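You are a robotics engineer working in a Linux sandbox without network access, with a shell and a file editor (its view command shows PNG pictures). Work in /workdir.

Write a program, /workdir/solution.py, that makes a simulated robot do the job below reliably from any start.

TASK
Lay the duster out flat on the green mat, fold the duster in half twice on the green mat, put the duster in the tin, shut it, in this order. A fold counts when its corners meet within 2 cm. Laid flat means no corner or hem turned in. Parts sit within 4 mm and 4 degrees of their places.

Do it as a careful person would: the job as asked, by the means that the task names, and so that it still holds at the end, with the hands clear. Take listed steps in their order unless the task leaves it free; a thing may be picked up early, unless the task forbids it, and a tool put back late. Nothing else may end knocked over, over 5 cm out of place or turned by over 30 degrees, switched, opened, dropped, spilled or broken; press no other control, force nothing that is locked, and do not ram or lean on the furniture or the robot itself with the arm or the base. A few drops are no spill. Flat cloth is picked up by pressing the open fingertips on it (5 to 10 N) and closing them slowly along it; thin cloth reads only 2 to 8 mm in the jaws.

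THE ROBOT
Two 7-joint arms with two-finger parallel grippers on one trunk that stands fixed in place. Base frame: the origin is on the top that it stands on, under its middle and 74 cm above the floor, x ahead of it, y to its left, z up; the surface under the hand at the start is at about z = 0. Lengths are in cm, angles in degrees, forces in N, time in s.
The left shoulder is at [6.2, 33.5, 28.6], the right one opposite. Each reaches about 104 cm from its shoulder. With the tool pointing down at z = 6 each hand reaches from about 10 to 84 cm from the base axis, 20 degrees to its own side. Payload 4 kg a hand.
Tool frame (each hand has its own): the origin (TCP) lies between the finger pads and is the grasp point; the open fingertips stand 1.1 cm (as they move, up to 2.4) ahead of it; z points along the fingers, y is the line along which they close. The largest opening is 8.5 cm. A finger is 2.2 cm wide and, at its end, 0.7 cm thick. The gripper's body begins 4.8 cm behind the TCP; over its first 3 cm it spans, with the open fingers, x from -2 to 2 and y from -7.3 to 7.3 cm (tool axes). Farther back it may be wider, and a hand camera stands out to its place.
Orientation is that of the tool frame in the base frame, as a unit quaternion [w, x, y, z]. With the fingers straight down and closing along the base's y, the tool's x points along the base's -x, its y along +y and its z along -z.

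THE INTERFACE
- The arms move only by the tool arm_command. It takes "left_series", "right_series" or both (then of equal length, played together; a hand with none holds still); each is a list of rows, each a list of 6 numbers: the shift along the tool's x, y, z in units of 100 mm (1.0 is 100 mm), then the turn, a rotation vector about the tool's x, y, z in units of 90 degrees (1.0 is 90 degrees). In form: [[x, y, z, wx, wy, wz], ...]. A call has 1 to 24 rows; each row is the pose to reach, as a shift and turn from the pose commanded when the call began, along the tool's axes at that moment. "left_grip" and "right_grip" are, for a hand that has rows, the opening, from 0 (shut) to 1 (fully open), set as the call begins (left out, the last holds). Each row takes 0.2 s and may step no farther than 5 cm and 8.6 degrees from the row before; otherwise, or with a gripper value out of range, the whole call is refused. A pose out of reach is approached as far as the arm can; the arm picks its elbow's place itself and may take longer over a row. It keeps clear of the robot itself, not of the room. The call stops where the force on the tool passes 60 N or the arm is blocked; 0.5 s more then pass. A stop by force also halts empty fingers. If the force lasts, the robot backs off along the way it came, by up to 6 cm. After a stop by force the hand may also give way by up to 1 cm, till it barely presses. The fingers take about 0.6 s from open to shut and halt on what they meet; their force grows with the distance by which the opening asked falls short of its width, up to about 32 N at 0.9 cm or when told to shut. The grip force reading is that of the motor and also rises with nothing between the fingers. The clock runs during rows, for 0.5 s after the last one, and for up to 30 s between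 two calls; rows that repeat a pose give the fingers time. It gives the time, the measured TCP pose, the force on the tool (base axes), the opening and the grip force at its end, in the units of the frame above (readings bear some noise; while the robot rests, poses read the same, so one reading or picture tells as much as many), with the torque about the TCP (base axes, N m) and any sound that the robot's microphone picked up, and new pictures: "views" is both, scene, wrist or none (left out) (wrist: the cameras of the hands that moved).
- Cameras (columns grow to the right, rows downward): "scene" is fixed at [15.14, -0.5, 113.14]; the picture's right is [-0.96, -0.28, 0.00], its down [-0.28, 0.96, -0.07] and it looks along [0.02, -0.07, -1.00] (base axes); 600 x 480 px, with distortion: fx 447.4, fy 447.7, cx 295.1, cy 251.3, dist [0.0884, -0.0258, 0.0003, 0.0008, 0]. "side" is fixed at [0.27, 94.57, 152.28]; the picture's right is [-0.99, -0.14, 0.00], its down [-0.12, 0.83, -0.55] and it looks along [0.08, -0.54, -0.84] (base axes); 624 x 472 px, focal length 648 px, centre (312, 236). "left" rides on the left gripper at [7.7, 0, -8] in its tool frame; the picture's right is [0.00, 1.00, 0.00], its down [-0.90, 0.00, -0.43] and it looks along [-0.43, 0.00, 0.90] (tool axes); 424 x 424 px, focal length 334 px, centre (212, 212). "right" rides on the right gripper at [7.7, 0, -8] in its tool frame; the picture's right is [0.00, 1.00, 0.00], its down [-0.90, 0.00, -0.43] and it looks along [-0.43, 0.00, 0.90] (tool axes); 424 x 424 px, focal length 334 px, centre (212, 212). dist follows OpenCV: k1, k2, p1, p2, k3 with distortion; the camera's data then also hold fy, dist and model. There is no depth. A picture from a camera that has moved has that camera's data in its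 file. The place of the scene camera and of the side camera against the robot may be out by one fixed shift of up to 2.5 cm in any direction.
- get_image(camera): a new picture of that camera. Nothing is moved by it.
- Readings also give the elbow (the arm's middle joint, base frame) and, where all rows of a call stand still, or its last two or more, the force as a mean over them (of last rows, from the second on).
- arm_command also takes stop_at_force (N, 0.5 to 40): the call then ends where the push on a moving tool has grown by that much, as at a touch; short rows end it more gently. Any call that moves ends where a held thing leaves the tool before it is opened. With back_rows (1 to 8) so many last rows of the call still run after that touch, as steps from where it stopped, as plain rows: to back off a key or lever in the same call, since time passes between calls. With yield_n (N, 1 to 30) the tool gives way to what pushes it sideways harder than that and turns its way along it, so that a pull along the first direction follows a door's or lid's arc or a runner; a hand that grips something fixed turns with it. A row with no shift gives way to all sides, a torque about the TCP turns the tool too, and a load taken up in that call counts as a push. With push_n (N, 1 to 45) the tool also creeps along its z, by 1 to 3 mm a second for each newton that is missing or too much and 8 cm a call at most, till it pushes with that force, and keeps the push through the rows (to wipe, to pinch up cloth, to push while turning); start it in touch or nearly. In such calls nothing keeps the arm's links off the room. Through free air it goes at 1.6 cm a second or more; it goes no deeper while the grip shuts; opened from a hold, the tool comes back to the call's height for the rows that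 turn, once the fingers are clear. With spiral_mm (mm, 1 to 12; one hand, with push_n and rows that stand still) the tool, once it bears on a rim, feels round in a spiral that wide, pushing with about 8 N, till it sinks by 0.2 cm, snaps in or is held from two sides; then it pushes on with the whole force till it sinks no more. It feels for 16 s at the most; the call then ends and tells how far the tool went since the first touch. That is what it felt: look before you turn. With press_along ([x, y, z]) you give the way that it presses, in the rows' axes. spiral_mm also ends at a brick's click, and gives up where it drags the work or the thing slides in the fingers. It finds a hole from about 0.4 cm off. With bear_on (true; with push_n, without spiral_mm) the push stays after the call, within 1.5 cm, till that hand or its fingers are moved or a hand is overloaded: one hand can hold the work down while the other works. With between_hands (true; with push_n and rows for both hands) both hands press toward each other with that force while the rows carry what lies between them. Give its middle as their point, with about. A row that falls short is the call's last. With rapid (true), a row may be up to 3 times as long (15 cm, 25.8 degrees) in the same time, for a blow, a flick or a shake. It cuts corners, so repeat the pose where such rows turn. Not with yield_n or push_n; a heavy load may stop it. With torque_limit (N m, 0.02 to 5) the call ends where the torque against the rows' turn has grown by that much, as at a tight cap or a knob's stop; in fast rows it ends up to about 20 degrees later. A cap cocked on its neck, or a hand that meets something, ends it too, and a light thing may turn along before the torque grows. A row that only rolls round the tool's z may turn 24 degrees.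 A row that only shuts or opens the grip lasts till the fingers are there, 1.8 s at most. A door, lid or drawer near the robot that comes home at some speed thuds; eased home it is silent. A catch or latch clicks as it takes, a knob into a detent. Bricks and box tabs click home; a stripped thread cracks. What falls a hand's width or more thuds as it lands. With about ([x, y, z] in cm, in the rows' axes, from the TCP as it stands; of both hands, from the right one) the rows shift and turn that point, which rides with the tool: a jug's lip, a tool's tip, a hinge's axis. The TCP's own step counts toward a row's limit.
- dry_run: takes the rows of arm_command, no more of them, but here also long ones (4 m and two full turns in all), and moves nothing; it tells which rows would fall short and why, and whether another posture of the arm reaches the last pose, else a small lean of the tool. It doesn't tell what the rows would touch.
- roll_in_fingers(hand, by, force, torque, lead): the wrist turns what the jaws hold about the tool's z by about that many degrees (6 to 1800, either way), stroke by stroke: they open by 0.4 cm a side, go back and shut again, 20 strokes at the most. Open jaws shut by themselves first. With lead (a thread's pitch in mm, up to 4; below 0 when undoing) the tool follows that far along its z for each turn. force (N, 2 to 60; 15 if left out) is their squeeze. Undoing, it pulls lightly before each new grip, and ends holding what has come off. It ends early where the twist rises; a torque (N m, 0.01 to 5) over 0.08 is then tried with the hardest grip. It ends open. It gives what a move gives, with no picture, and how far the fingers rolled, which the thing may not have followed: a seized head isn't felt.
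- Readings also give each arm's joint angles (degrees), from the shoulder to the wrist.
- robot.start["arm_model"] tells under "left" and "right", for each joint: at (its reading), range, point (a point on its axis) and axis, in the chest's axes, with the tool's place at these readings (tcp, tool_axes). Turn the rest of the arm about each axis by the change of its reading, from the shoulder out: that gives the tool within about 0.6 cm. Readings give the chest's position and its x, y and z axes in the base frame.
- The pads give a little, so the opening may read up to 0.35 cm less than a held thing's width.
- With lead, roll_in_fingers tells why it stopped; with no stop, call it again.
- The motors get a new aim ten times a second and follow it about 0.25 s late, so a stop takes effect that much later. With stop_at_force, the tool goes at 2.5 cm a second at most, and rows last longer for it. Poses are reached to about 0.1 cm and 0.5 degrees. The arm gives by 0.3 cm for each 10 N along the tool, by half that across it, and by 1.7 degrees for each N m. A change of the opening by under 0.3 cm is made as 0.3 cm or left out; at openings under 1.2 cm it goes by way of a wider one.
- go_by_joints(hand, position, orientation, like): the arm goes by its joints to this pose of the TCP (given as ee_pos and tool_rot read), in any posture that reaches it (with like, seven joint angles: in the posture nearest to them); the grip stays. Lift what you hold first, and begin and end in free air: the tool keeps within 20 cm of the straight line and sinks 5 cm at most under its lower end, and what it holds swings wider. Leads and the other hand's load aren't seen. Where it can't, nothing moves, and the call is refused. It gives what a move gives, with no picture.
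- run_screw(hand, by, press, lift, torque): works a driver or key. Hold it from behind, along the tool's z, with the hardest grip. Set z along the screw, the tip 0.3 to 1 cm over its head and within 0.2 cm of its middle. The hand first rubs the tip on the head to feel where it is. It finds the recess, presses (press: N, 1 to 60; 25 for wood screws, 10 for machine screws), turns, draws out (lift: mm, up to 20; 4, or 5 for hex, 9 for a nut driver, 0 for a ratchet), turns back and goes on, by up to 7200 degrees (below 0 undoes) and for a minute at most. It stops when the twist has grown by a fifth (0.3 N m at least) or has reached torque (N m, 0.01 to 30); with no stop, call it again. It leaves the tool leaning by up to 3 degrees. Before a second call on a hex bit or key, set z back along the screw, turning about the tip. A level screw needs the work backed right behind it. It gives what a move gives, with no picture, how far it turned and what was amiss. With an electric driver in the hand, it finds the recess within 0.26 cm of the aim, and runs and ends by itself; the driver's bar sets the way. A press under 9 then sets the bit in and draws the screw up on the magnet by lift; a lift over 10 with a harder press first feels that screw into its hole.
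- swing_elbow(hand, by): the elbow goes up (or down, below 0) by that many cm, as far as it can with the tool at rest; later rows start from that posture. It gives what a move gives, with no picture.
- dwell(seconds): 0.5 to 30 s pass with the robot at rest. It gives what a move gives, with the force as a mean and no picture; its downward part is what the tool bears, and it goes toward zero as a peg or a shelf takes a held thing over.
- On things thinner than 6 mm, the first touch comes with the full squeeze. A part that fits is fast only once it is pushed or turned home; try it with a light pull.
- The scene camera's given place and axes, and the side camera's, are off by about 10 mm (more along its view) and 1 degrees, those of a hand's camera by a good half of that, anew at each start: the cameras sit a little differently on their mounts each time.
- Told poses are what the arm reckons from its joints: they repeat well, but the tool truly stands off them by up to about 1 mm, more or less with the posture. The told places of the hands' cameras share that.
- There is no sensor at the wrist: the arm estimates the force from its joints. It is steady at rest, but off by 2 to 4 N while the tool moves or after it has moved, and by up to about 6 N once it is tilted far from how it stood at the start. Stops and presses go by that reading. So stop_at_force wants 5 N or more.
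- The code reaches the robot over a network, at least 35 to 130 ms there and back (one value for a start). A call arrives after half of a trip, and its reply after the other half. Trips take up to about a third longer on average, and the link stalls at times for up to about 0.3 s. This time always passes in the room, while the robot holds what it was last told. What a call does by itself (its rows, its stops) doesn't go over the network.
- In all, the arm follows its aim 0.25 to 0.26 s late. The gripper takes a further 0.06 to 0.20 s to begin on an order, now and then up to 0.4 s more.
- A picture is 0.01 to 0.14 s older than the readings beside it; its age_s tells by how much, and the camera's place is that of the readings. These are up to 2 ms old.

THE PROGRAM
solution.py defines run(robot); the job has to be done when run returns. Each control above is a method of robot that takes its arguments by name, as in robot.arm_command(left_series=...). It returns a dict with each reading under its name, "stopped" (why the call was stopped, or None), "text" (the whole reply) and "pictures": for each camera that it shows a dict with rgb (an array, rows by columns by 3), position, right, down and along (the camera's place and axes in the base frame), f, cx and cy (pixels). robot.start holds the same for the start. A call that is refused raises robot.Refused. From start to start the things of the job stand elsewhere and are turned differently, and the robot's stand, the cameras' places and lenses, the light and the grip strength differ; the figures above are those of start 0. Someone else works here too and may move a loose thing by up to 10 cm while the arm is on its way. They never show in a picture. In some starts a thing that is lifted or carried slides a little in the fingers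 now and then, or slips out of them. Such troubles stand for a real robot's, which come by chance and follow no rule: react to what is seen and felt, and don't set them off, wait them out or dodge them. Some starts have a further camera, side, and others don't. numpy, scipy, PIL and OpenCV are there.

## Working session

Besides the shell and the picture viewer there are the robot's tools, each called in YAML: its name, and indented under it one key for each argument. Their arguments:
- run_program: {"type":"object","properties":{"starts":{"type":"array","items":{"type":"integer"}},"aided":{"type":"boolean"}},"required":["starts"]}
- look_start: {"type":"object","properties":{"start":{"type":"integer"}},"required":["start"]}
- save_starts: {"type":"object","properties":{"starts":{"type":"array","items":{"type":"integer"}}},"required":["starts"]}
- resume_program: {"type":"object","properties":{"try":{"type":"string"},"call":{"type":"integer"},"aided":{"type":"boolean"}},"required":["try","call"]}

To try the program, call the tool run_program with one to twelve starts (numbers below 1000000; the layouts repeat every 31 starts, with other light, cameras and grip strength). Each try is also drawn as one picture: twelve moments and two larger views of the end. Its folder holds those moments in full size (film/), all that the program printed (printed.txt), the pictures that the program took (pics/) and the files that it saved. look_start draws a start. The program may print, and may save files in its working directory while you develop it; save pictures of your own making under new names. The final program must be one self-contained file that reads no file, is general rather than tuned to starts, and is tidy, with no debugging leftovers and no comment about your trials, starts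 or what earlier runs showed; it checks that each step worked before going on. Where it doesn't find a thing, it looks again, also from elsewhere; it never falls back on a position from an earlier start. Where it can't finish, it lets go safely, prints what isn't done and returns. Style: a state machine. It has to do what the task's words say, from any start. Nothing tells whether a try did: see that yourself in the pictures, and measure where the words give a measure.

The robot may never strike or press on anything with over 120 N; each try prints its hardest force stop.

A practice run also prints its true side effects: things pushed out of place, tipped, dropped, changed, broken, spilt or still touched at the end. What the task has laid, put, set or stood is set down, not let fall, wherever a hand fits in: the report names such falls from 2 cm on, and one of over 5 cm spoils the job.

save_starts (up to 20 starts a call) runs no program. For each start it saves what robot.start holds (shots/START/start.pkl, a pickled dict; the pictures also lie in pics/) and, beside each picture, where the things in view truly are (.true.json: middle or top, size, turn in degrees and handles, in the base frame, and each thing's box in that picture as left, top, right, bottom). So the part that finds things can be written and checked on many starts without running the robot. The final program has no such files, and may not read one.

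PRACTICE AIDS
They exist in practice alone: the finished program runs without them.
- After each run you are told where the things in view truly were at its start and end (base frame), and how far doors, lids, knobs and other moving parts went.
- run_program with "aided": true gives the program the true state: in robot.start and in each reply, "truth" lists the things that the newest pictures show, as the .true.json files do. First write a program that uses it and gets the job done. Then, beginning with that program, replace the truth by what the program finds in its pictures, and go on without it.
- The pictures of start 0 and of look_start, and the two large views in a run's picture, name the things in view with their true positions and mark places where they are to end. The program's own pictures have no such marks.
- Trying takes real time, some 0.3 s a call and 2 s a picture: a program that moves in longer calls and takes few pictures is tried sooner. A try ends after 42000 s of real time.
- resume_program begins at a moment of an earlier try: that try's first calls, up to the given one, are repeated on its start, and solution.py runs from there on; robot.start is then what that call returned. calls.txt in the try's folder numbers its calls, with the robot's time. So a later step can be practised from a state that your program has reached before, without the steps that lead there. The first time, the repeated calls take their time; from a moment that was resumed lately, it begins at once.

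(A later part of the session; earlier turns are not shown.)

```bash
cd /workdir && cat dev/core.py dev/arms.py dev/hands.py
```

```text
from collections import namedtuple
from itertools import product

import cv2
import numpy as np
from scipy.ndimage import gaussian_filter1d, maximum_filter1d
from scipy.optimize import least_squares, minimize
from scipy.spatial.transform import Rotation as Rot

# ---------------------------------------------------------------- geometry

HANDS = ("left", "right")
OTHER = {"left": "right", "right": "left"}
SHOULDER = {"left": np.array([6.0, 33.0, 28.6]), "right": np.array([6.0, -33.0, 28.6])}
UPPER_ARM, FOREARM, WRIST_TO_TCP = 42.1, 31.5, 31.0
TCP_TO_TIP = 2.3
FULL_OPENING, FINGER = 8.5, 0.7
SAFE_GAP = 2.5
UP = np.array([0, 0, 1.0, 0, 0, 0])

# Balls that enclose the hand: x, y, z in the tool frame, and radius.
HAND_BALLS = np.array([
    [0, 1.8, 0.6, 1.3], [0, -1.8, 0.6, 1.3], [0, 2.4, -2.2, 1.7], [0, -2.4, -2.2, 1.7],
    [0, 4.6, -6.3, 2.5], [0, -4.6, -6.3, 2.5], [0, 0, -6.3, 2.8], [0, 0, -11, 4.4], [-4.2, 0, -10.5, 2.6],
    [7.9, 0, -9.3, 2.2], [4.8, 2.6, -15, 2.7], [4.8, -2.6, -15, 2.7],
    [0, 0, -17.5, 4.3], [0, 0, -24, 4.3], [0, 0, -31, 5.5]])

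# The robot's fixed parts as rods: one end, other end, radius.
FIXED_RODS = [((6, 33, 0), (6, 33, 16), 4.8), ((6, -33, 0), (6, -33, 16), 4.8),
              ((6, 33, 16), (6, 33, 29), 6.2), ((6, -33, 16), (6, -33, 29), 6.2),
              ((0, 0, -1), (0, 0, 0), 5.6), ((0, 0, 0), (0, 0, 9), 3.2), ((6.6, -2.2, 12), (6.6, 2.2, 12), 1.5),
              ((6.6, 2.2, 12), (-10, 2.2, 12), 1.5), ((6.6, -2.2, 12), (-10, -2.2, 12), 1.5),
              ((0, 0, 12), (-16, 0, 74), 2.8)]


def unit(deg):
    return np.array([np.cos(np.radians(deg)), np.sin(np.radians(deg))])


def heading(v):
    return np.degrees(np.arctan2(v[1], v[0]))


def nearest(angle, to, period=360):
    return to + (angle - to + period / 2) % period - period / 2


def dist(a, b):
    return float(np.linalg.norm(np.asarray(a, float) - b))


def pose(xy, z, yaw, lean=0.0, toward=0.0):
    """Fingertip place, heading of the hand's camera side, and lean of the hand's body."""
    return np.r_[xy[0], xy[1], z, yaw, lean * unit(toward)]


def turned(p, xy, turn):
    """Pose p, taken level to another place and turned about the upright."""
    return pose(xy, p[2], p[3] + turn, np.hypot(*p[4:]), heading(p[4:]) + turn)


def lean_matrix(p):
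    return Rot.from_rotvec(np.c_[-p[:, 5], p[:, 4], np.zeros(len(p))], degrees=True).as_matrix()


def frames(poses):
    """TCP places and tool rotations of poses."""
    p = np.atleast_2d(poses)
    turn = Rot.from_euler("z", p[:, 3:4], degrees=True).as_matrix() * [1, -1, -1]
    rot = lean_matrix(p) @ turn
    return p[:, :3] - TCP_TO_TIP * rot[:, :, 2], rot


def posture(hand, poses):
    """Elbow-up joint angles (degrees, signs of the left arm), elbows and wrists of poses."""
    tcp, rot = frames(poses)
    wrist = tcp - WRIST_TO_TCP * rot[:, :, 2]
    v = wrist - SHOULDER[hand]
    span = np.linalg.norm(v, axis=1)
    swing = np.arctan2(v[:, 1], v[:, 0])
    bend = np.arccos(np.clip((span**2 - UPPER_ARM**2 - FOREARM**2) / (2 * UPPER_ARM * FOREARM), -1, 1))
    lift = np.arccos(v[:, 2] / span) - np.arctan2(FOREARM * np.sin(bend), UPPER_ARM + FOREARM * np.cos(bend))
    upper = Rot.from_euler("ZY", np.c_[swing, lift]).as_matrix()[:, :, 2]
    m = Rot.from_euler("ZY", np.c_[swing, lift + bend]).as_matrix().transpose(0, 2, 1) @ (rot * [-1, -1, 1])
    angles = np.c_[-swing, lift, 0 * lift, bend, np.arctan2(m[:, 1, 2], m[:, 0, 2]),
                   np.arccos(np.clip(m[:, 2, 2], -1, 1)), np.arctan2(m[:, 2, 1], -m[:, 2, 0])]
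    angles = np.degrees(angles)
    angles[:, 6] = nearest(angles[:, 6], -angles[:, 0] - np.atleast_2d(poses)[:, 3])
    return angles, SHOULDER[hand] + UPPER_ARM * upper, wrist


def foresee(hand, angles, poses):
    """Joint angles and elbows along poses, each reached with the least motion of the joints, as the arm does it."""
    signs = [-1, 1, 1, 1, 1, 1, 1]
    q, course = np.radians(angles) * signs, []
    for wrist, goal in zip(posture(hand, poses)[2], frames(poses)[1] * [-1, -1, 1]):
        for _ in range(2):
            rot, axes = np.eye(3), []
            for k, angle in enumerate(q):
                axes.append(rot[:, 2 - k % 2])
                rot = Rot.from_rotvec(angle * axes[-1]).as_matrix() @ rot
            elbow, fore = SHOULDER[hand] + UPPER_ARM * axes[2], FOREARM * axes[4]
            levers = [elbow + fore - SHOULDER[hand]] * 3 + [fore] + [0 * fore] * 3
            error = np.r_[wrist - elbow - fore, Rot.from_matrix(goal @ rot.T).as_rotvec()]
            q = q + np.linalg.pinv(np.c_[np.cross(axes, levers), axes].T) @ error
        course.append(np.r_[np.degrees(q) * signs, elbow])
    return np.hsplit(np.array(course), [7])


def unwound(hand, poses):
    """Poses with their yaw counted so that the last joint is within half a turn of its middle."""
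    p = np.array(poses, float)
    p[..., 3] += 360 * np.round(posture(hand, p)[0][:, 6] / 360).reshape(p.shape[:-1])
    return p


def roll_excess(hand, xy, yaw):
    """By how much an upright hand's yaw has to change for its last joint to stay well within range."""
    roll = posture(hand, pose(xy, 10, yaw))[0][0, 6]
    return roll - np.clip(roll, -155, 155)


def joint_margin(hand, poses):
    """Degrees left to the nearest joint limit or awkward posture."""
    q = posture(hand, poses)[0]
    return np.min([141 - q[:, 3], q[:, 3] - 15, q[:, 5] - 8, 114 - q[:, 5],
                   170 - abs(q[:, 6]), 110 - abs(q[:, 4])], axis=0)


def arm_balls(hand, poses, elbow=None):
    """Centres (pose, ball, xyz) and radii of balls round the hand, forearm and upper arm."""
    tcp, rot = frames(poses)
    _, guess, wrist = posture(hand, poses)
    elbow = guess if elbow is None else np.atleast_2d(elbow)
    parts = [tcp[:, None] + np.einsum("nij,bj->nbi", rot, HAND_BALLS[:, :3]),
             np.stack([wrist + (elbow - wrist) * t for t in (0.25, 0.5, 0.75, 1)], 1),
             np.stack([elbow + (SHOULDER[hand] - elbow) * t for t in (0.2, 0.4, 0.6)], 1)]
    return np.concatenate(parts, 1), np.r_[HAND_BALLS[:, 3], 4.5, 4.5, 5.5, 6.5, 6.0, 5.5, 5.5]


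def rod_distance(points, a, b):
    a, ab = np.asarray(a, float), np.subtract(b, a)
    t = np.clip((points - a) @ ab / (ab @ ab), 0, 1)
    return np.linalg.norm(points - a - t[..., None] * ab, axis=-1)


def ball_gap(first, second):
    (a, ra), (b, rb) = first, second
    gaps = np.linalg.norm(a[:, :, None] - b[:, None], axis=-1) - ra[:, None] - rb
    return gaps.min(axis=(1, 2))


class Rect:
    """A rectangle that lies level, with the height of its top."""

    def __init__(self, centre, yaw, size, top=0.0):
        self.centre, self.yaw, self.top = np.array(centre[:2], float), float(yaw), top
        self.size = np.broadcast_to(np.asarray(size, float), 2)

    def axes(self):
        return np.array([unit(self.yaw), unit(self.yaw + 90)])

    def at(self, u, v):
        return self.centre + np.array([u, v]) @ self.axes()

    def facing(self, yaw):
        """The same rectangle, with its first axis the one nearest to yaw."""
        quarters = round((nearest(self.yaw, yaw, 90) - self.yaw) / 90)
        return Rect(self.centre, self.yaw + 90 * quarters, np.roll(self.size, quarters), self.top)

    def corners(self):
        return np.array([self.at(*(self.size / 2 * s)) for s in ((1, 1), (-1, 1), (-1, -1), (1, -1))])

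    def rim(self, count=3):
        """Points round the outline, so many to a side."""
        corners = self.corners()
        return np.vstack([np.linspace(a, b, count, endpoint=False) for a, b in zip(corners, np.roll(corners, -1, 0))])

    def outside(self, xy):
        """Signed distance of points from the outline, below zero inside."""
        d = abs((np.asarray(xy)[..., :2] - self.centre) @ self.axes().T) - self.size / 2
        return np.linalg.norm(np.maximum(d, 0), axis=-1) + np.minimum(d.max(axis=-1), 0)

    def gap(self, points):
        return np.hypot(np.maximum(self.outside(points), 0), np.maximum(points[..., 2] - self.top, 0))


def clearance(hand, poses, boxes=()):
    """Smallest gap of the arm to the table, the robot's fixed parts, its own upper arm and boxes."""
    centres, radii = arm_balls(hand, poses)
    n = len(HAND_BALLS)
    gaps = [(centres[:, 2:, 2] - radii[2:]).min(1) + 1.0,
            ball_gap((centres[:, :n - 1], radii[:n - 1]), (centres[:, -3:], radii[-3:]))]
    gaps += [(rod_distance(centres[:, :-2], a, b) - r - radii[:-2]).min(1) for a, b, r in FIXED_RODS]
    gaps += [(box.gap(centres) - radii).min(1) for box in boxes]
    return np.min(gaps, axis=0)


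def room_for(hand, poses, boxes, other=None):
    """Gap (cm) of poses to everything, the other arm's balls included; limits count as gaps."""
    gaps = [clearance(hand, poses, boxes), 1 + joint_margin(hand, poses) / 3,
            (56 - np.linalg.norm(np.atleast_2d(poses)[:, 4:], axis=1)) / 4]
    if other is not None:
        gaps.append(ball_gap(arm_balls(hand, poses), other))
    return np.min(gaps, axis=0)


SWERVES = np.array([(0, 0, 0, yaw, x, y) for yaw in range(-40, 41, 20) for x in range(-40, 41, 8)
                    for y in range(-40, 41, 8) if np.hypot(x, y) <= 42], float)
SWERVE_COST = ((SWERVES / [1, 1, 1, 40, 24, 24])**2).sum(1)
SWERVE_STEP = (SWERVES[:, None, 3:] - SWERVES[:, 3:]) / [20, 8, 8]
SWERVE_STEP = np.where(abs(SWERVE_STEP).max(-1) > 1, np.inf, 0.4 * (SWERVE_STEP**2).sum(-1))


def swerve(hand, poses, boxes, other, fixed_end):
    """Leans and turns the hand along a fingertip path as little as keeps the arm clear."""
    cost, came_from = np.where(SWERVE_COST == 0, 0, np.inf), []
    for i in range(1, len(poses)):
        beside = other and (other[0][[min(i, len(other[0]) - 1)]], other[1])
        room = room_for(hand, poses[i] + SWERVES, boxes, beside)
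        total = cost[:, None] + SWERVE_STEP
        came_from.append(total.argmin(0))
        cost = total.min(0) + SWERVE_COST + 3 * np.maximum(SAFE_GAP - room, 0)**2
    chosen = [SWERVE_COST.argmin() if fixed_end else cost.argmin()]
    for back in came_from[::-1]:
        chosen.append(back[chosen[-1]])
    offsets = SWERVES[chosen[::-1]]
    offsets[1:-1] = (offsets[:-2] + 2 * offsets[1:-1] + offsets[2:]) / 4
    return poses + offsets


# ---------------------------------------------------------------- arms

MIRROR = {"left": np.ones(7), "right": np.array([-1, 1, -1, 1, -1, 1, -1])}
JOINT_LIMITS = np.array([175, 126, 175, 145, 175, 117, 175])
ELBOW_ROOM = 14.0
SWING_HEIGHT = 16.0


class Trouble(Exception):
    """A step did not go as planned."""


class Arms:
    """Moves both hands through poses given in the base frame."""

    def __init__(self, robot):
        self.robot, self.reading = robot, robot.start
        self.boxes, self.shut = [], dict.fromkeys(HANDS, False)

    def tcp(self, hand):
        w, x, y, z = self.reading[hand + "_tool_rot"]
        return np.array(self.reading[hand + "_ee_pos"], float), Rot.from_quat([x, y, z, w]).as_matrix()

    def width(self, hand):
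        return self.reading[hand + "_grip_width"]

    def holds(self, hand):
        """Whether the fingers are shut on something."""
        return self.shut[hand] and self.width(hand) > 0.015

    def force(self, hand):
        return np.array(self.reading[hand + "_wrist_force"], float)

    def where(self, hand):
        """The hand's pose, with its yaw counted the way the last joint has turned."""
        place, rot = self.tcp(hand)
        p = pose(place + TCP_TO_TIP * rot[:, 2], place[2] + TCP_TO_TIP * rot[2, 2], 0,
                 np.degrees(np.arccos(np.clip(-rot[2, 2], -1, 1))), heading(-rot[:, 2]))
        p[3] = heading((lean_matrix(p[None])[0].T @ rot)[:, 0])
        q = posture(hand, p)[0][0]
        turned = self.reading[hand + "_joint angles"][6] * MIRROR[hand][6]
        p[3] += 360 * np.round((q[6] - turned) / 360)
        return p

    def balls(self, hand):
        return arm_balls(hand, self.where(hand), self.reading[hand + "_elbow"])

    def trace(self, routes, step=3.5, turn=7.5):
        """Evenly spaced poses from where the hands are through their waypoints."""
        ways = {h: [self.where(h)] + list(np.atleast_2d(r)) for h, r in routes.items()}
        legs = max(map(len, ways.values()))
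        ways = np.array([w + w[-1:] * (legs - len(w)) for w in ways.values()])
        rows = []
        for a, b in zip(ways.swapaxes(0, 1)[:-1], ways.swapaxes(0, 1)[1:]):
            lean = np.linalg.norm(np.vstack([a, b])[:, 4:], axis=1).max()
            spin = np.linalg.norm((b - a)[:, 3:], axis=1).max() * (1 + lean / 220)
            shift = np.linalg.norm((b - a)[:, :3], axis=1).max() + TCP_TO_TIP * np.radians(spin) / 2
            n = int(np.ceil(max(shift / step, spin / turn, 1)))
            rows += [a + (b - a) * k / n for k in range(1, n + 1)]
        return dict(zip(routes, np.array(rows).swapaxes(0, 1)))

    def series(self, hand, poses):
        place, rot = self.tcp(hand)
        places, rots = frames(poses)
        turns = Rot.from_matrix(rot.T @ rots).as_rotvec(degrees=True)
        return np.c_[(places - place) @ rot / 10, turns / 90].tolist()

    def play(self, rows, grip=None, views="none", **options):
        """Runs rows of poses, in as many calls as they need; False if a call was stopped."""
        count = len(next(iter(rows.values())))
        self.shut.update({h: opening == 0 for h, opening in (grip or {}).items()})
        for part in np.array_split(np.arange(count), -(-count // 24)):
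            call = {h + "_series": self.series(h, r[part]) for h, r in rows.items()}
            call.update({h + "_grip": opening / FULL_OPENING for h, opening in (grip or {}).items()})
            self.reading = self.robot.arm_command(views=views if part[-1] == count - 1 else "none", **call, **options)
            stopped = self.reading["stopped"] or ""
            self.shut.update({h: False for h in rows if "thing left the tool" in stopped and h + " hand" in stopped})
            if stopped or "out of reach" in self.reading["text"]:
                return False
        return True

    def move(self, routes, step=3.5, turn=7.5, **options):
        return self.play(self.trace(routes, step, turn), **options)

    def hold(self, hands, rows, **options):
        return self.play({h: np.tile(self.where(h), (rows, 1)) for h in hands}, **options)

    def margin(self, rows):
        """Smallest gap (cm) along rows of poses; near joint limits count as small gaps."""
        balls = {h: arm_balls(h, rows[h]) if h in rows else self.balls(h) for h in HANDS}
        gaps = [ball_gap(balls["left"], balls["right"])]
        for hand, poses in rows.items():
            gaps += [clearance(hand, poses, self.boxes), 1 + joint_margin(hand, poses) / 3]
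        return np.min(gaps, axis=0)

    def steer(self, routes, fixed_end=True, step=2.5):
        """Poses along the routes, with the hands leaned and turned where they lack room."""
        plain = {h: np.vstack([self.where(h), r]) for h, r in self.trace(routes, step, 7.5).items()}
        rows = dict(plain)
        for mind_other in (False, True):
< truncated lines 332-337 >
...                rows[hand] = swerve(hand, plain[hand], self.boxes, other, fixed_end)
        return {h: r[1:] for h, r in rows.items()}

    def set_posture(self, hand, p):
        """Takes the arm to pose p with its elbow straight up."""
        place, rot = frames(p)
        angles = posture(hand, p)[0][0] * MIRROR[hand]
        x, y, z, w = Rot.from_matrix(rot[0]).as_quat()
        self.reading = self.robot.go_by_joints(hand=hand, position=place[0].tolist(),
                                               orientation=[float(w), float(x), float(y), float(z)],
                                               like=angles.tolist())

    def touch(self, hand, p, force=5):
        """Lowers a hand toward pose p till it meets something; False if it meets nothing."""
        return not self.move({hand: p}, step=0.5, stop_at_force=force)

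    def press(self, hand, poses, push, **options):
        """Runs rows of poses with the hand pushing straight down."""
        return self.play({hand: np.array(poses)}, push_n=float(np.clip(push, 2, 40)),
                         press_along=(-self.tcp(hand)[1][2]).tolist(), **options)

    def bear_on(self, hand, p, opening, push):
        """Sets the fingertips on what lies at pose p; gives the force reading that stands for no push."""
        self.move({hand: [p + 4 * UP, p + UP]}, step=2.5, grip={hand: opening})
        zero = np.clip(self.force(hand)[2], -1, 4)
        self.touch(hand, p - 1.6 * UP)
        self.press(hand, [self.where(hand)] * 2, zero + push)
        return zero

    def tilt_onto_mat(self, hand, across, push):
        """Tilts a hand whose one finger bears on layers till the other, beside them, just stands on the mat."""
        def tilt():
            return -self.where(hand)[4:] @ across

        def tilt_to(angle):
            rows = self.trace({hand: self.where(hand) + pose((0, 0), 0, 0, tilt() - angle, heading(across))}, turn=4)[hand]
            self.press(hand, [*rows, rows[-1], rows[-1]], push)

        half = self.width(hand) / 2
        layers = self.where(hand)[2] + half * np.radians(tilt())
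        tilt_to(np.degrees(0.55 / half))
        layers -= self.where(hand)[2] - (half + FINGER) * np.radians(tilt())
        tilt_to(np.degrees(np.clip(layers, 0.15, 1.0) / (2 * half + FINGER - 0.4)))
        return layers

    def pinch(self, hand, p, opening, push, inward=None):
        """Presses the open fingertips down at pose p and closes them along what they stand on.

        If inward is given, the finger on that side pins all layers and the other pushes their edges up to it.
        """
        zero, across, widths = self.bear_on(hand, p, opening, push), np.zeros(2), [1.4]
        if inward is not None:
            across = unit(p[3] + 90) * np.sign(unit(p[3] + 90) @ unit(inward))
            self.tilt_onto_mat(hand, across, zero + push)
        if inward is not None or opening > 5:
            widths = np.linspace(opening, 1.4, round(opening + 0.6))[1:]
        for width, force in [(width, push) for width in widths] + [(0.5, 4)]:
            shift = across * (self.width(hand) - max(width, 0.8)) / 2
            self.press(hand, [self.where(hand) + pose(shift, 0, 0)] * 3, zero + force, grip={hand: width})
        self.press(hand, [self.where(hand) + pose(0.15 * unit(p[3]), 0, 0)] * 3, zero + 3, grip={hand: 0})
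        self.hold([hand], 1)
        self.move({hand: self.where(hand) + 0.6 * UP})
        return self.holds(hand)

    def glide(self, routes, fixed_end=True, step=3.5, **options):
        """Moves along routes with the hands leaned as they need; a way without room is refused."""
        rows = self.trace(self.steer(routes, fixed_end, step), 4.4, 7.9)
        if self.margin(rows)[2:].min(initial=np.inf) < -1.0:
            raise Trouble("there is no room for the arms")
        return self.play(rows, **options)

    def strain(self, hand, poses):
        """Whether the elbow would come near a wall along poses, and whether it would stray from being straight up."""
        angles, elbows = foresee(hand, self.reading[hand + "_joint angles"] * MIRROR[hand], poses)
        _, lift, roll, *_ = angles[-1]
        return (min(box.gap(elbows).min() for box in self.boxes) < ELBOW_ROOM,
                abs(roll) > np.clip(25 + 1.5 * lift, 25, 70) or (abs(angles) > JOINT_LIMITS - 2).any())

    def swing(self, hand, goal, **options):
        """Takes an empty hand to a pose by the arm's joints, which sets the elbow straight again."""
        start = self.where(hand)
        if start[2] < SWING_HEIGHT - 1:
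            self.glide({hand: start + UP * (SWING_HEIGHT - start[2])}, fixed_end=False)
        try:
            self.set_posture(hand, goal + UP * max(SWING_HEIGHT - goal[2], 0))
        except self.robot.Refused:
            return False
        return self.glide({hand: goal}, **options)

    def way(self, hand, goal, height=11.0):
        """Rows from a hand to a pose, over what stands on the table and round the robot."""
        start = self.where(hand)
        near = dist(start[:2], goal[:2]) < 7
        rise, drop = (p + UP * max(0 if near else height - p[2], 0) for p in (start, goal))
        middle, best = (rise + drop) / 2, None
        for x, y, z in ((0, 0, 0), (10, 0, 6), (20, 0, 8), (10, -12, 6), (10, 12, 6), (0, 0, 16)):
            route = [rise, middle + [x, y, z, 0, 0, 0], drop, goal]
            route = [b for a, b in zip([start] + route, route) if dist(a, b) > 0.01] or [goal]
            rows = self.trace(self.steer({hand: route}, step=4.0), 4.4, 7.9)
            gaps = self.margin(rows)
            merit = gaps[1:].min(initial=SAFE_GAP) - min(gaps[0], gaps[-1], SAFE_GAP)
            if best is None or merit > best[0]:
                best = merit, rows if gaps[1:].min(initial=SAFE_GAP) > -1.0 else None
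            if merit > -1.2:
                break
        return best[1]

    def travel(self, hand, goal, **options):
        """Takes an empty hand to a pose."""
        rows = self.way(hand, goal)
        if rows and not any(self.strain(hand, rows[hand])) and self.play(rows, **options):
            return
        if not self.swing(hand, goal, **options):
            rows = self.way(hand, goal)
            if not rows or self.strain(hand, rows[hand])[0] or not self.play(rows, **options):
                raise Trouble(f"the {hand} hand does not get through")


# ---------------------------------------------------------------- taking hold of cloth

# How far in from the edge the fingers stand, their opening and push, by how much the ridge that they gather is
# turned from the inward direction, how far along that ridge they are set off, and the width that they read with
# all layers between them. Two fingers on the cloth gather its top layer alone; a finger beside it gathers all.
Pinch = namedtuple("Pinch", "depth opening push askew aside layers", defaults=[0, 0.0, 0.0])
ON_TOP = Pinch(3.0, 3.6, 7.5)
AT_HEM = Pinch(2.0, 3.6, 7.5)
AT_CORNER = Pinch(1.7, 4.0, 7.0, 45, 1.7)
AT_STRIP = Pinch(1.4, 4.4, 9.0, 90, 0.0, 0.4)
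AT_PACKET = Pinch(2.2, 6.2, 10.0, 90, 0.0, 0.9)
PRESSING = Pinch(4.0, 0.6, 5.0)
LEANS = np.array([pose((0, 0), 0, 0, lean, toward) for lean in (12, 26) for toward in range(0, 360, 45)] + [0 * UP])


class Hands:
    """The ways in which a hand takes, carries and lets go of cloth."""

    def __init__(self, arms, eyes, scene):
        self.arms, self.eyes, self.scene = arms, eyes, scene
        self.wary = True

    def options(self, hand, tip, pinch, later=()):
        """Poses with both fingertips level for a pinch at a tip, the best first, and their costs.

        later holds the (place, turn) pairs that the hand is to go on to.
        """
        axis = tip.inward + pinch.askew
        spot = tip.place + pinch.depth * unit(tip.inward) + pinch.aside * unit(axis)
        twists = (0, -10, 10) if pinch.aside or pinch.layers else (0, -12, 12, -24, 24)
        side, twist, lean = np.array(list(product((0, 180), twists, range(-22, 33, 6)))).T
        heights = 0.3 + self.scene.support(spot) + 1.1 * np.sin(np.radians(abs(lean)))
        poses = unwound(hand, [pose(spot, z, axis + s + t, l, axis + t) for z, s, t, l in zip(heights, side, twist, lean)])
        room = np.minimum(room_for(hand, poses, self.arms.boxes), room_for(hand, poses + 9 * UP, self.arms.boxes) + 1)
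        cost = (twist / 24)**2 + (lean / 14)**2 + (pinch.aside > 0) * (np.minimum(lean, 0) / 6)**2
        cost = cost + 2 * np.maximum(1.5 - room, 0)**2
        for (xy, turn), yaw in product(later, np.unique(poses[:, 3])):
            ends = pose(xy, 2.5, yaw + turn) + LEANS
            cramped = max(2 - room_for(hand, ends, self.arms.boxes).max(), 0)
            cost[poses[:, 3] == yaw] += (roll_excess(hand, xy, yaw + turn) / 8)**2 + cramped**2 / 2
        return poses[cost.argsort()], np.sort(cost)

    def nearer_hand(self, tip, pinch, later, rather):
        """The hand that can best work alone at a tip, its pose there and the cost of that."""
        best = {hand: [column[0] for column in self.options(hand, tip, pinch, later)] for hand in HANDS}
        hand = min(HANDS, key=lambda h: best[h][1] + 2 * (h != rather))
        return hand, *best[hand]

    def hover(self, hand, p, opening):
        """Takes the hand over pose p, with its camera nearly above the fingertips' place, and looks."""
        over = np.array([p + pose(-back * unit(p[3]), 11, 0) for back in (5, 2.5, 0)])
        room = room_for(hand, over, self.arms.boxes, self.arms.balls(OTHER[hand]))
        self.arms.travel(hand, over[np.minimum(room, 1.5).argmax()], grip={hand: opening})
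        return Outline([self.eyes.snap(hand, close=True)], p[:2], 9)

    def compare(self, close, outline):
        """Gives a step up if the duster has been moved since it was planned, but not twice running."""
        self.wary = not (self.wary and close.differs(outline))
        if not self.wary:
            raise Trouble("the duster is not where it was")

    def take(self, hand, p, tip, pinch, outline):
        """Looks again at a tip of the outline and pinches the cloth there."""
        for attempt in range(3):
            close = self.hover(hand, p, pinch.opening)
            again = close.tip_near(tip.place, 2.5) if tip.quality > 0 else None
            if again is not None:
                p = p + pose(again.place - tip.place, 0, 0)
                tip = again
            elif attempt == 0 and not self.arms.holds(OTHER[hand]):
                self.compare(close, outline)
            deeper = p + pose(0.3 * attempt * unit(tip.inward), 0, 0)
            held = self.arms.pinch(hand, deeper, pinch.opening, pinch.push + attempt, tip.inward if pinch.layers else None)
            if held and (self.arms.width(hand) > pinch.layers or attempt == 2):
                return
            self.arms.hold([hand], 2, grip={hand: pinch.opening})
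            self.arms.move({hand: [p + UP, p + pose(-2 * unit(tip.inward), 1, 0), p + 6 * UP]}, step=1.5)
        raise Trouble("the duster does not come into the fingers")

    def carry(self, routes, step=2.5, **options):
        """Moves hands that hold the duster, and makes sure that they still do."""
        arrived = self.arms.glide(routes, fixed_end=False, step=step, **options)
        if not all(self.arms.holds(hand) for hand in routes):
            raise Trouble("the duster slipped out of the fingers")
        if not arrived:
            raise Trouble("the hands were stopped on their way")

    def lift(self, *hands):
        self.arms.glide({hand: self.arms.where(hand) + 10 * UP for hand in hands}, fixed_end=False)


class Pair:
    """Both hands holding the duster, on a line that runs from the right hand to the left."""

    def __init__(self, hands, tips, pinches, later):
        """Plans the grips; later holds, by hand, the (place, turn) pairs that it is to go on to."""
        self.hands, self.arms, self.tips, self.pinches = hands, hands.arms, tips, pinches
        self.along = nearest(heading(tips["left"].place - tips["right"].place), 45)
        (lefts, left_cost), (rights, right_cost) = (hands.options(h, tips[h], pinches[h], later[h]) for h in HANDS)
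        i, k, apart = np.indices((10, 10, 3)).reshape(3, -1) * [[1], [1], [12]]
        leaning = rights[k] + np.outer(apart, pose((0, 0), 0, 0, 1, self.along + 180))
        gaps = [ball_gap(arm_balls("left", lefts[i] + z * UP), arm_balls("right", leaning)) for z in (0, 9)]
        cramped = np.maximum(1.5 - np.min(gaps + [room_for("right", leaning, self.arms.boxes) + 1], axis=0), 0)
        cost = left_cost[i] + right_cost[k] + 2 * cramped**2 + (apart / 16)**2
        best = cost.argmin()
        self.cost, self.apart, self.poses = cost[best], apart[best], {"left": lefts[i[best]], "right": rights[k[best]]}

    def take(self, outline):
        arms = self.arms
        self.hands.scene.park("left")
        self.hands.take("right", self.poses["right"], self.tips["right"], self.pinches["right"], outline)
        self.hands.carry({"right": arms.where("right") + pose((0, 0), 0.4, 0, self.apart, self.along + 180)})
        self.hands.take("left", self.poses["left"], self.tips["left"], self.pinches["left"], outline)
        left, right = (arms.where(hand) for hand in HANDS)
        self.middle, self.span = (left + right)[:2] / 2, dist(left[:2], right[:2])
        self.along = nearest(heading((left - right)[:2]), self.along)
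        self.yaws = {"left": left[3] - self.along, "right": right[3] - self.along}
        self.apart = np.clip(1.5 * (20 - self.span), 0, 16)

    def routes(self, stops):
        """Poses for stops of (middle, height, heading of the line, lean to its left)."""
        return {hand: [pose(middle + side * self.span / 2 * unit(along), z, along + self.yaws[hand], lean, along + 90)
                       + pose((0, 0), 0, 0, side * self.apart, along) for middle, z, along, lean in stops]
                for hand, side in (("left", 1), ("right", -1))}

    def go(self, stops, **options):
        self.hands.carry(self.routes(stops), **options)
        self.middle, _, self.along, _ = stops[-1]

    def stretch(self, most):
        """Draws the hands apart till the cloth between them is taut."""
        goal = self.arms.where("left") + pose((most - self.span) * unit(self.along), 0, 0)
        self.arms.move({"left": goal}, step=0.35, stop_at_force=5)
        self.span = dist(*(self.arms.where(hand)[:2] for hand in HANDS))
        self.apart = np.clip(1.5 * (20 - self.span), 0, 16)

    def release(self, ahead=0.0):
        """Opens the fingers a little, strokes the freed edge down to the line's left and lifts the hands."""
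        self.arms.hold(HANDS, 3, grip=dict.fromkeys(HANDS, 2.3))
        if ahead:
            way = unit(self.along + 90)
            self.arms.glide({hand: [self.arms.where(hand) * (1 - UP) + pose(d * way, z, 0) for d, z in ((1.5, 1.0), (ahead, 0.7))]
                             for hand in HANDS}, fixed_end=False, step=1.2)
        self.hands.lift(*HANDS)
```

```bash
cd /workdir && sed -n 96,108p dev/arms.py; cat dev/flat.py dev/fold.py dev/tin.py
```

```text
        return np.min(gaps, axis=0)

    def steer(self, routes, fixed_end=True, step=2.5):
        """Poses along the routes, with the hands leaned and turned where they lack room."""
        plain = {h: np.vstack([self.where(h), r]) for h, r in self.trace(routes, step, 7.5).items()}
        rows = dict(plain)
        for mind_other in (False, True):
            for hand in rows:
                other = arm_balls(OTHER[hand], rows[OTHER[hand]]) if OTHER[hand] in rows else self.balls(OTHER[hand])
                if OTHER[hand] in rows and not mind_other:
                    other = None
                if room_for(hand, rows[hand], self.boxes, other)[2:].min(initial=np.inf) < SAFE_GAP - 0.7:
                    rows[hand] = swerve(hand, plain[hand], self.boxes, other, fixed_end)


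# ---------------------------------------------------------------- laying flat

POSTS = (((6, 33), 4.7), ((0, 0), 5.4), ((6, -33), 4.7))
# The edge that the fingers hold ends so far ahead of them.
FLOP = 4.5
# Distance before the end and height of the hands on their way down; the lower hem first skims the table.
LAY_PATH = ((32, 30), (31, 24.8), (26, 23.2), (21, 20), (15, 15), (8, 9), (2.5, 4.2), (0, 2.0))
# Places against the mat's middle, each with the height at which hanging cloth passes it.
DRAG_PATH = (((6, -22), 38), ((9, -10), 25), ((15, 1), 13), ((16.7, 15), 4.5))


def spare(sheet, mat):
    """How far (cm) a sheet lies inside the mat and off the robot's feet."""
    feet = [sheet.outside(np.array(centre)) - radius for centre, radius in POSTS]
    return min(0.5 - mat.outside(sheet.corners()).max(), *feet)


def resting_place(sheet, mat):
    """The place on the mat that has room for a sheet and takes the least turning."""
    def cost(v):
        room = min(spare(Rect(v[:2], v[2], sheet.size), mat), 1.5)
        return ((v[2] - sheet.yaw) / 40)**2 + dist(v[:2], sheet.centre) / 200 - room

    starts = [np.r_[mat.centre, sheet.yaw + turn] for turn in (-30, 0, 30)]
    fits = [minimize(cost, v, method="Nelder-Mead", options={"initial_simplex": v + np.eye(4, 3) * 3, "xatol": 0.05})
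            for v in starts]
    v = min(fits, key=lambda fit: fit.fun).x
    return Rect(v[:2], v[2], sheet.size)


class Spreader:
    """Opens the duster and places it on the mat."""

    def __init__(self, hands):
        self.hands, self.arms, self.scene = hands, hands.arms, hands.scene

    def trail(self, hand, inward, hanging):
        """Draws the cloth that one hand holds over the mat, so that it trails behind and opens."""
        start = self.arms.where(hand)
        route, place, facing = [start + UP * max((38 if hanging else 4) - start[2], 0)], start[:2], inward
        for spot, z in DRAG_PATH[0 if hanging else 1:]:
            spot = self.scene.mat.at(*spot)
            facing = nearest(heading(place - spot) if len(route) > hanging else self.scene.mat.yaw - 105, facing)
            yaw = start[3] + facing - inward
            route.append(pose(spot, z if hanging else 4.5, yaw + roll_excess(hand, spot, yaw)))
            place = spot
        self.hands.carry({hand: route + [route[-1] + pose(3.5 * unit(facing), -3.3, 0)]})
        self.arms.hold([hand], 2, grip={hand: 3.0})
        self.hands.lift(hand)

    def drag(self, outline, attempt):
        """Takes the duster by one point and trails it: flat where it lies before the mat, else hanging."""
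        mat, tin = self.scene.mat, self.scene.tin
        way = unit(mat.yaw + 75)
        tips = outline.tips + [outline.farthest(heading(way) + turn) for turn in (0, -90, 180, 90)]
        hanging = attempt > 1 or (outline.centre - mat.centre) @ way > -15 or tin.outside(outline.rim).min() < 0.5
        if tin.outside(outline.centre) < 0:
            tips = [Tip(tin.centre - ON_TOP.depth * unit(tin.yaw), tin.yaw, 0)]
            self.scene.mind(self.scene.lid)
        plans = []
        for tip in tips:
            later = [(mat.at(*DRAG_PATH[-1][0]), nearest(mat.yaw - 97 - tip.inward, 0))]
            hand, p, cost = self.hands.nearer_hand(tip, ON_TOP, later, "left")
            plans.append((cost - 3 * tip.quality - (0 if hanging else tip.place @ way), hand, p, tip))
        plans.sort(key=lambda plan: plan[0])
        _, hand, p, tip = plans[attempt % 2 if hanging and len(plans) > 1 else 0]
        self.scene.park(OTHER[hand])
        self.hands.take(hand, p, tip, ON_TOP, outline)
        self.trail(hand, tip.inward, hanging)
        self.scene.mind(tin, self.scene.lid)
        self.scene.duster = mat.at(11, -2)

    def plan_lay(self, outline, gentle, skip):
        """A pair of tips to lift the duster by: the best but for skip, or None if there is none."""
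        tips = outline.tips + [outline.farthest(direction) for direction in range(0, 360, 45)]
        lines = []
        for right, left in product(tips, repeat=2):
            line = left.place - right.place
            along, length = nearest(heading(line), 45), np.linalg.norm(line)
            if 12 < length < SIDE + 2 and -55 < along < 130:
                side = np.sign(cross(line, outline.centre - right.place))
                askew = nearest(np.array([right.inward - side * 45, left.inward - side * 135]), along) - along
                merit = (right.quality + 0.1) * (left.quality + 0.1) * np.exp(-askew @ askew / 60**2)
                lines.append((merit * min(length / SIDE, 1)**2 * (1 if side > 0 else 0.3), along, {"left": left, "right": right}))
        plans = []
        for merit, along, tips in sorted(lines, key=lambda line: -line[0])[:8]:
            pinches, later, sheet = {}, {}, self.laying_place()
            for hand, side in zip(HANDS, (1, -1)):
                off = nearest(along + 90 + side * 90 - tips[hand].inward, 0)
                square = tips[hand].quality > 0.3 and 15 < abs(off) < 85 and not gentle
                pinches[hand] = AT_CORNER._replace(askew=45 * np.sign(off)) if square else ON_TOP._replace(askew=off)
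                later[hand] = [(sheet.at(side * (12.8 - pinches[hand].aside), SIDE / 2), sheet.yaw - along + off - pinches[hand].askew)]
            pair = Pair(self.hands, tips, pinches, later)
            if pair.cost < 14:
                plans.append((merit * np.exp(-pair.cost / 8), pair))
        return sorted(plans, key=lambda plan: -plan[0])[skip % len(plans)][1] if plans else None

    def laying_place(self):
        """Where both hands have room to lay the duster down: over the mat's far edge."""
        return Rect(self.scene.mat.at(8, -3.5), self.scene.mat.yaw + 14, SIDE)

    def lay(self, outline, pair):
        """Lifts the duster by two tips till it hangs, stretches it and trails it down."""
        sheet, along = self.laying_place(), pair.along
        pair.take(outline)
        taut = SIDE - 0.8 - sum(pinch.aside for pinch in pair.pinches.values())
        pair.span = min(pair.span, taut - 4)
        pair.go([(pair.middle, 5, pair.along, 0)])
        for hand in HANDS:
            pair.yaws[hand] += nearest(along - pair.tips[hand].inward - pair.pinches[hand].askew, 0, 180) + pair.along - along
        stops = [(sheet.at(0, SIDE / 2 - FLOP - before), z, sheet.yaw, 0) for before, z in LAY_PATH]
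        pair.go([(pair.middle, 20, pair.along, 0), (sheet.at(2, -12), 34, sheet.yaw, 0)])
        pair.stretch(taut)
        pair.go(stops[:1])
        pair.go(stops[1:], step=1.8)
        pair.release(5.0)
        self.scene.duster = sheet.centre

    def tug(self, outline, tip, shift, turn=0.0, curl=0.0):
        """Slides a tip along under the pressing fingertips, then strokes outward over what curls up there."""
        arms, end = self.arms, tip.place + shift + PRESSING.depth * unit(tip.inward + turn)
        hand, p, _ = self.hands.nearer_hand(tip, PRESSING, [(end, turn)], "right")
        self.scene.park(OTHER[hand])
        self.hands.compare(self.hands.hover(hand, p, PRESSING.opening), outline)
        push = arms.bear_on(hand, p, PRESSING.opening, PRESSING.push) + PRESSING.push
        rows = arms.steer({hand: turned(arms.where(hand), end, turn)}, fixed_end=False)
        arms.press(hand, arms.trace(rows, 1.5, 6)[hand], push)
        if curl:
            raised = arms.where(hand) + 0.75 * UP
            stroke = arms.trace({hand: [raised, raised - pose((PRESSING.depth + curl) * unit(tip.inward), 0, 0)]}, 0.9)
            arms.play({hand: stroke[hand][:1 + np.cumprod(arms.margin(stroke)[1:] > 0.8).sum()]})
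        self.hands.lift(hand)
        self.scene.duster = outline.centre + shift / 2

    def smooth(self, outline, sheet, tips, skip):
        """Draws the duster out where it falls shortest, at a corner or at the middle of a side."""
        tips = tips + [Tip(outline.rim_toward(outline.centre, way), way + 180, 0) for way in sheet.yaw + np.arange(0, 360, 90)]
        short = np.repeat([DIAGONAL, SIDE], 4) / 2 - [dist(tip.place, outline.centre) for tip in tips]
        across = short + short[[2, 3, 0, 1, 6, 7, 4, 5]]
        costs = [self.hands.nearer_hand(tip, PRESSING, (), "right")[2] / 4 + 0.3 * unit(tip.inward)[1] for tip in tips]
        k = np.argsort(costs - across - short / 2)[skip % len(tips)]
        self.tug(outline, tips[k], -across[k] * unit(tips[k].inward), curl=np.clip(across[k], 0.5, 3))

    def place(self, outline, sheet, tips):
        """Slides the flat duster wholly onto the mat, by the corner that has the longest way out."""
        goal = resting_place(sheet, self.scene.mat)
        shifts = goal.corners() - [tip.place for tip in tips]
        k = np.argmin([shift @ unit(tip.inward) - np.linalg.norm(shift) / 2 for shift, tip in zip(shifts, tips)])
        self.tug(outline, tips[k], shifts[k], goal.yaw - sheet.yaw)


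# ---------------------------------------------------------------- folding

# Distance before the end, height and lean of the hands while they lay the hanging halves down.
DRAPE_PATH = ((19, 15, 15), (18, 12.3, 15), (14, 11, 15), (7, 5.5, 20), (0, 1.0, 25))
# Where the hands end that, against the mat's middle.
DRAPE_END = np.array([14.3, -1.9])
# Share of the way, height and lean of the hand that takes one end of the strip over to the other.
FLIP_PATH = ((0.08, 3.5, -7), (0.3, 8, -3), (0.52, 10.3, 3), (0.78, 8.3, 17), (0.94, 4.8, 31), (1, 2.3, 35))
# Distance, height and lean of the open hand that then strokes the end down.
FLIP_STROKE = ((1.5, 1.6, 21), (3, 1.2, 7), (6, 1.1, 0))
FLIP_FLOP = 4.8


def fold_sheet(hands, outline, tips):
    """Lifts the duster along its middle line, turns it by a quarter and lays the hanging halves down together."""
    mat = hands.scene.mat
    corners = np.array([tip.place for tip in tips])
    near, *_, far = sorted((corners + np.roll(corners, 1, 0)) / 2, key=lambda middle: middle @ unit(mat.yaw))
    along = heading(far - near)
    near, far = (outline.rim_toward((near + far) / 2, along + turn) for turn in (180, 0))
    later = {hand: [(mat.at(*DRAPE_END + [0, side * SIDE / 2]), mat.yaw + 90 - along)] for hand, side in zip(HANDS, (1, -1))}
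    pair = Pair(hands, {"right": Tip(near, along, 0), "left": Tip(far, along + 180, 0)}, dict.fromkeys(HANDS, AT_HEM), later)
    pair.take(outline)
    pair.go([(pair.middle, 15, pair.along, 0), (mat.at(*DRAPE_END - [9, 0]), 15, mat.yaw + 50, -5)])
    pair.go([(mat.at(*DRAPE_END - [before, 0]), z, mat.yaw + 90, -lean) for before, z, lean in DRAPE_PATH], step=2.0)
    pair.release()
    hands.scene.duster = mat.at(*DRAPE_END - [5, 0])


def fold_strip(hands, outline, strip):
    """Takes the left end of the once folded duster over onto its right end."""
    arms, way = hands.arms, nearest(strip.yaw, 0, 180) - 90
    tip = Tip(outline.rim_toward(strip.centre, way + 180), way, 0)
    end = outline.rim_toward(strip.centre, way) - FLIP_FLOP * unit(way)
    hand, p, _ = hands.nearer_hand(tip, AT_STRIP, [(end, 0)], "left")
    hands.scene.park(OTHER[hand])
    hands.take(hand, p, tip, AT_STRIP, outline)
    p = arms.where(hand)
    hands.carry({hand: [pose(p[:2] + share * (end - p[:2]), z, p[3], lean, way) for share, z, lean in FLIP_PATH]}, step=1.5)
    arms.hold([hand], 3, grip={hand: 2.6})
    arms.glide({hand: [pose(end + d * unit(way), z, p[3], lean, way) for d, z, lean in FLIP_STROKE]}, fixed_end=False, step=1.2)
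    hands.lift(hand)
    hands.scene.duster = strip.centre + SIDE / 4 * unit(way)


# ---------------------------------------------------------------- the tin

# Distance before the end, height and lean of the hand while it draws the hanging packet in over the tin's rim.
STOW_PATH = ((14.5, 17, 0), (14, 11.5, 0), (8, 9, 0), (3, 5.5, -6), (0, 3, -14), (0, 1.6, -16))
KNOB_GRIP = 1.7
SEATED = 4.3


def free_place(tin, home, lid, zones):
    """The place nearest to home where the tin is out of some zones, and how much better it is than its own."""
    def overlap(box, other):
        return max(1 - min(other.outside(box.rim()).min(), box.outside(other.corners()).min()), 0)

    def cost(box):
        between = Rect((box.centre + tin.centre) / 2, (box.yaw + tin.yaw) / 2, TIN_SIDE)
        return (dist(box.centre, home.centre) + abs(box.yaw - yaw) / 6
                + 12 * sum(overlap(box, zone) for zone in zones)
                + 200 * (sum(overlap(box, solid) for solid in (lid, *ROOM[:2])) + overlap(between, lid)))

    yaw = nearest(home.yaw, tin.yaw, 90)
    shifts = product(range(-6, 25, 2), range(-26, 9, 2), (0, nearest(zones[0].yaw - yaw, 0, 90)))
    best = min((Rect(home.centre + [x, y], yaw + turn, TIN_SIDE, TIN_HEIGHT) for x, y, turn in shifts), key=cost)
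    return best, cost(tin) - cost(best)


def move_tin(arms, scene, goal):
    """Takes the tin by a wall and sets it down at goal."""
    hand, tin = "right", scene.tin
    turn, reach = goal.yaw - tin.yaw, (TIN_SIDE - TIN_WALL) / 2
    out = tin.yaw + np.repeat([0, 90, 180, 270], 2)
    poses = unwound(hand, [pose(tin.centre + reach * unit(a), 2.2, a + side) for a, side in zip(out, [90, -90] * 4)])
    ends = np.array([turned(p, goal.centre + reach * unit(a + turn), turn) for a, p in zip(out, poses)])
    room = np.minimum(room_for(hand, poses, ROOM), room_for(hand, ends, ROOM))
    best = (np.minimum(room, 5) - abs(poses[:, 3] - arms.where(hand)[3]) / 200).argmax()
    p, end = poses[best], ends[best]
    arms.travel(hand, p + 5 * UP, grip={hand: 3.6})
    if arms.move({hand: p}, step=1.0, stop_at_force=8):
        arms.hold([hand], 2, grip={hand: 0})
    if arms.holds(hand):
        arms.move({hand: [p + 1.2 * UP, end + 1.2 * UP]}, step=1.5, turn=5)
        arms.touch(hand, arms.where(hand) - 1.6 * UP, 6)
        tin.centre, tin.yaw = goal.centre + (arms.where(hand) - end)[:2], goal.yaw
    arms.hold([hand], 2, grip={hand: 3.0})
    arms.move({hand: arms.where(hand) + 9 * UP})


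def stow_packet(hands, outline, packet):
    """Lifts the folded duster by the middle of its open end and draws it into the tin."""
    scene, arms, tin = hands.scene, hands.arms, hands.scene.tin
    tip, plans = Tip(outline.rim_toward(packet.centre, packet.yaw), packet.yaw + 180, 0), []
    gathered = AT_PACKET.depth + AT_PACKET.opening / 2
    last = FOLDED / 2 - gathered + 0.7
    for way in nearest(tin.yaw + np.arange(0, 360, 90), packet.yaw):
        end = tin.centre + last * unit(way)
        hand, p, cost = hands.nearer_hand(tip, AT_PACKET, [(end, way - packet.yaw)], "right")
        route = [pose(end - before * unit(way), z, p[3] + way - packet.yaw, lean, way) for before, z, lean in STOW_PATH]
        plans.append((cost + ((way - packet.yaw) / 120)**2 + max(3 - room_for(hand, route, ROOM).min(), 0), way, hand, p))
    _, way, hand, p = min(plans, key=lambda plan: plan[0])
    scene.park(OTHER[hand])
    hands.take(hand, p, tip, AT_PACKET, outline)
    p = arms.where(hand)
    hands.carry({hand: [pose(p[:2] + back * unit(tip.inward), z, p[3]) for back, z in ((1, 5), (3, 11), (3, 19))]})
    scene.mind(scene.lid)
    scene.duster = tin.centre
    for _ in range(3):
        way, aim = nearest(tin.yaw, way, 90), tin.centre
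        hands.carry({hand: pose(aim - 4 * unit(way), 19, p[3] + way - packet.yaw)})
        if scene.follow(tin, [hands.eyes.snap(hand)]) > 0.2 and dist(tin.centre, aim) < 2:
            break
    way = nearest(tin.yaw, way, 90)
    end, yaw = tin.centre + last * unit(way), p[3] + way - packet.yaw
    route = [pose(end - before * unit(way), z, yaw, lean, way) for before, z, lean in STOW_PATH]
    hands.carry({hand: route[:2]})
    hands.carry({hand: route[2:]}, step=1.2, stop_at_force=12)
    arms.move({hand: [arms.where(hand) + pose(1.2 * unit(way), 0.3, 0)] * 3}, grip={hand: arms.width(hand) + 2.4})
    hands.lift(hand)
    scene.mind(tin, scene.lid)


def lies_in_tin(sight, tin):
    """Whether the duster is seen inside the tin, with nothing of it on or over the rim."""
    chart = Chart([sight], "yellow", tin.centre, 16, 0.15, z=TIN_HEIGHT, blue_hides=False)
    depth = tin.outside(chart.xy[chart.mask])
    inside, over = ((depth < -TIN_WALL).sum() * chart.cell**2, (depth > -TIN_WALL / 2).sum() * chart.cell**2)
    return inside > 80 and over < 0.6


def put_lid_on(arms, scene):
    """Takes the lid by its knob and presses it onto the tin; True if it went home."""
    tin, lid = scene.tin, scene.lid
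    turn = nearest(tin.yaw - lid.yaw, 0, 90)
    yaws, leans = np.array(list(product(range(0, 360, 15), range(-20, 21, 5)))).T
    heights = lid.top - LID_HEIGHT + KNOB_GRIP + 1.1 * np.sin(np.radians(abs(leans)))
    plans = []
    for hand in HANDS:
        poses = unwound(hand, [pose(lid.centre, z, yaw, lean, yaw) for z, yaw, lean in zip(heights, yaws, leans)])
        ends = np.array([turned(p, tin.centre, turn) for p in poses]) + SEATED * UP
        room = np.min([room_for(hand, q, ROOM) for q in (poses, (poses + ends) / 2, ends)], axis=0)
        cost = (2 * np.maximum(2 - room, 0)**2 + (leans / 10)**2 + 3 * (hand == "left")
                + abs(poses[:, 3] - arms.where(hand)[3]) / 200)
        plans.append((cost.min(), hand, poses[cost.argmin()]))
    _, hand, p = min(plans, key=lambda plan: plan[0])
    scene.park(OTHER[hand])
    arms.travel(hand, p + 4 * UP, grip={hand: 5.0})
    if not arms.touch(hand, p, 6):
        arms.hold([hand], 2, grip={hand: 0})
    home = False
    if arms.holds(hand) and arms.width(hand) > 2:
        p = arms.where(hand)
        seat = turned(p, tin.centre, turn) + (SEATED + LID_HEIGHT - lid.top) * UP
        home = seat_lid(arms, hand, p, seat)
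        lid.centre, lid.yaw, lid.top = (tin.centre, tin.yaw, SEATED + LID_HEIGHT) if home else (lid.centre, lid.yaw, lid.top)
    arms.hold([hand], 2, grip={hand: 5.0})
    arms.move({hand: arms.where(hand) + 8 * UP})
    return home


def seat_lid(arms, hand, start, seat):
    """Carries the held lid to its seat and presses it home; if it does not go in, takes it back."""
    over, lifted = seat + 1.8 * UP, start + UP * (seat[2] + 1.8 - start[2])
    carried = arms.move({hand: [lifted, over]}, step=2.5, turn=5)
    zero = np.clip(arms.force(hand)[2], -4, 4)
    if carried and arms.touch(hand, seat - 0.9 * UP, 6) and abs(arms.where(hand)[2] - seat[2]) < 0.25:
        arms.press(hand, [arms.where(hand)] * 3, zero + 10)
        return True
    if arms.holds(hand) and arms.move({hand: [arms.where(hand) + 1.5 * UP, lifted, start + UP]}, step=2.5, turn=5):
        arms.touch(hand, start - 0.9 * UP, 6)
    return False
```

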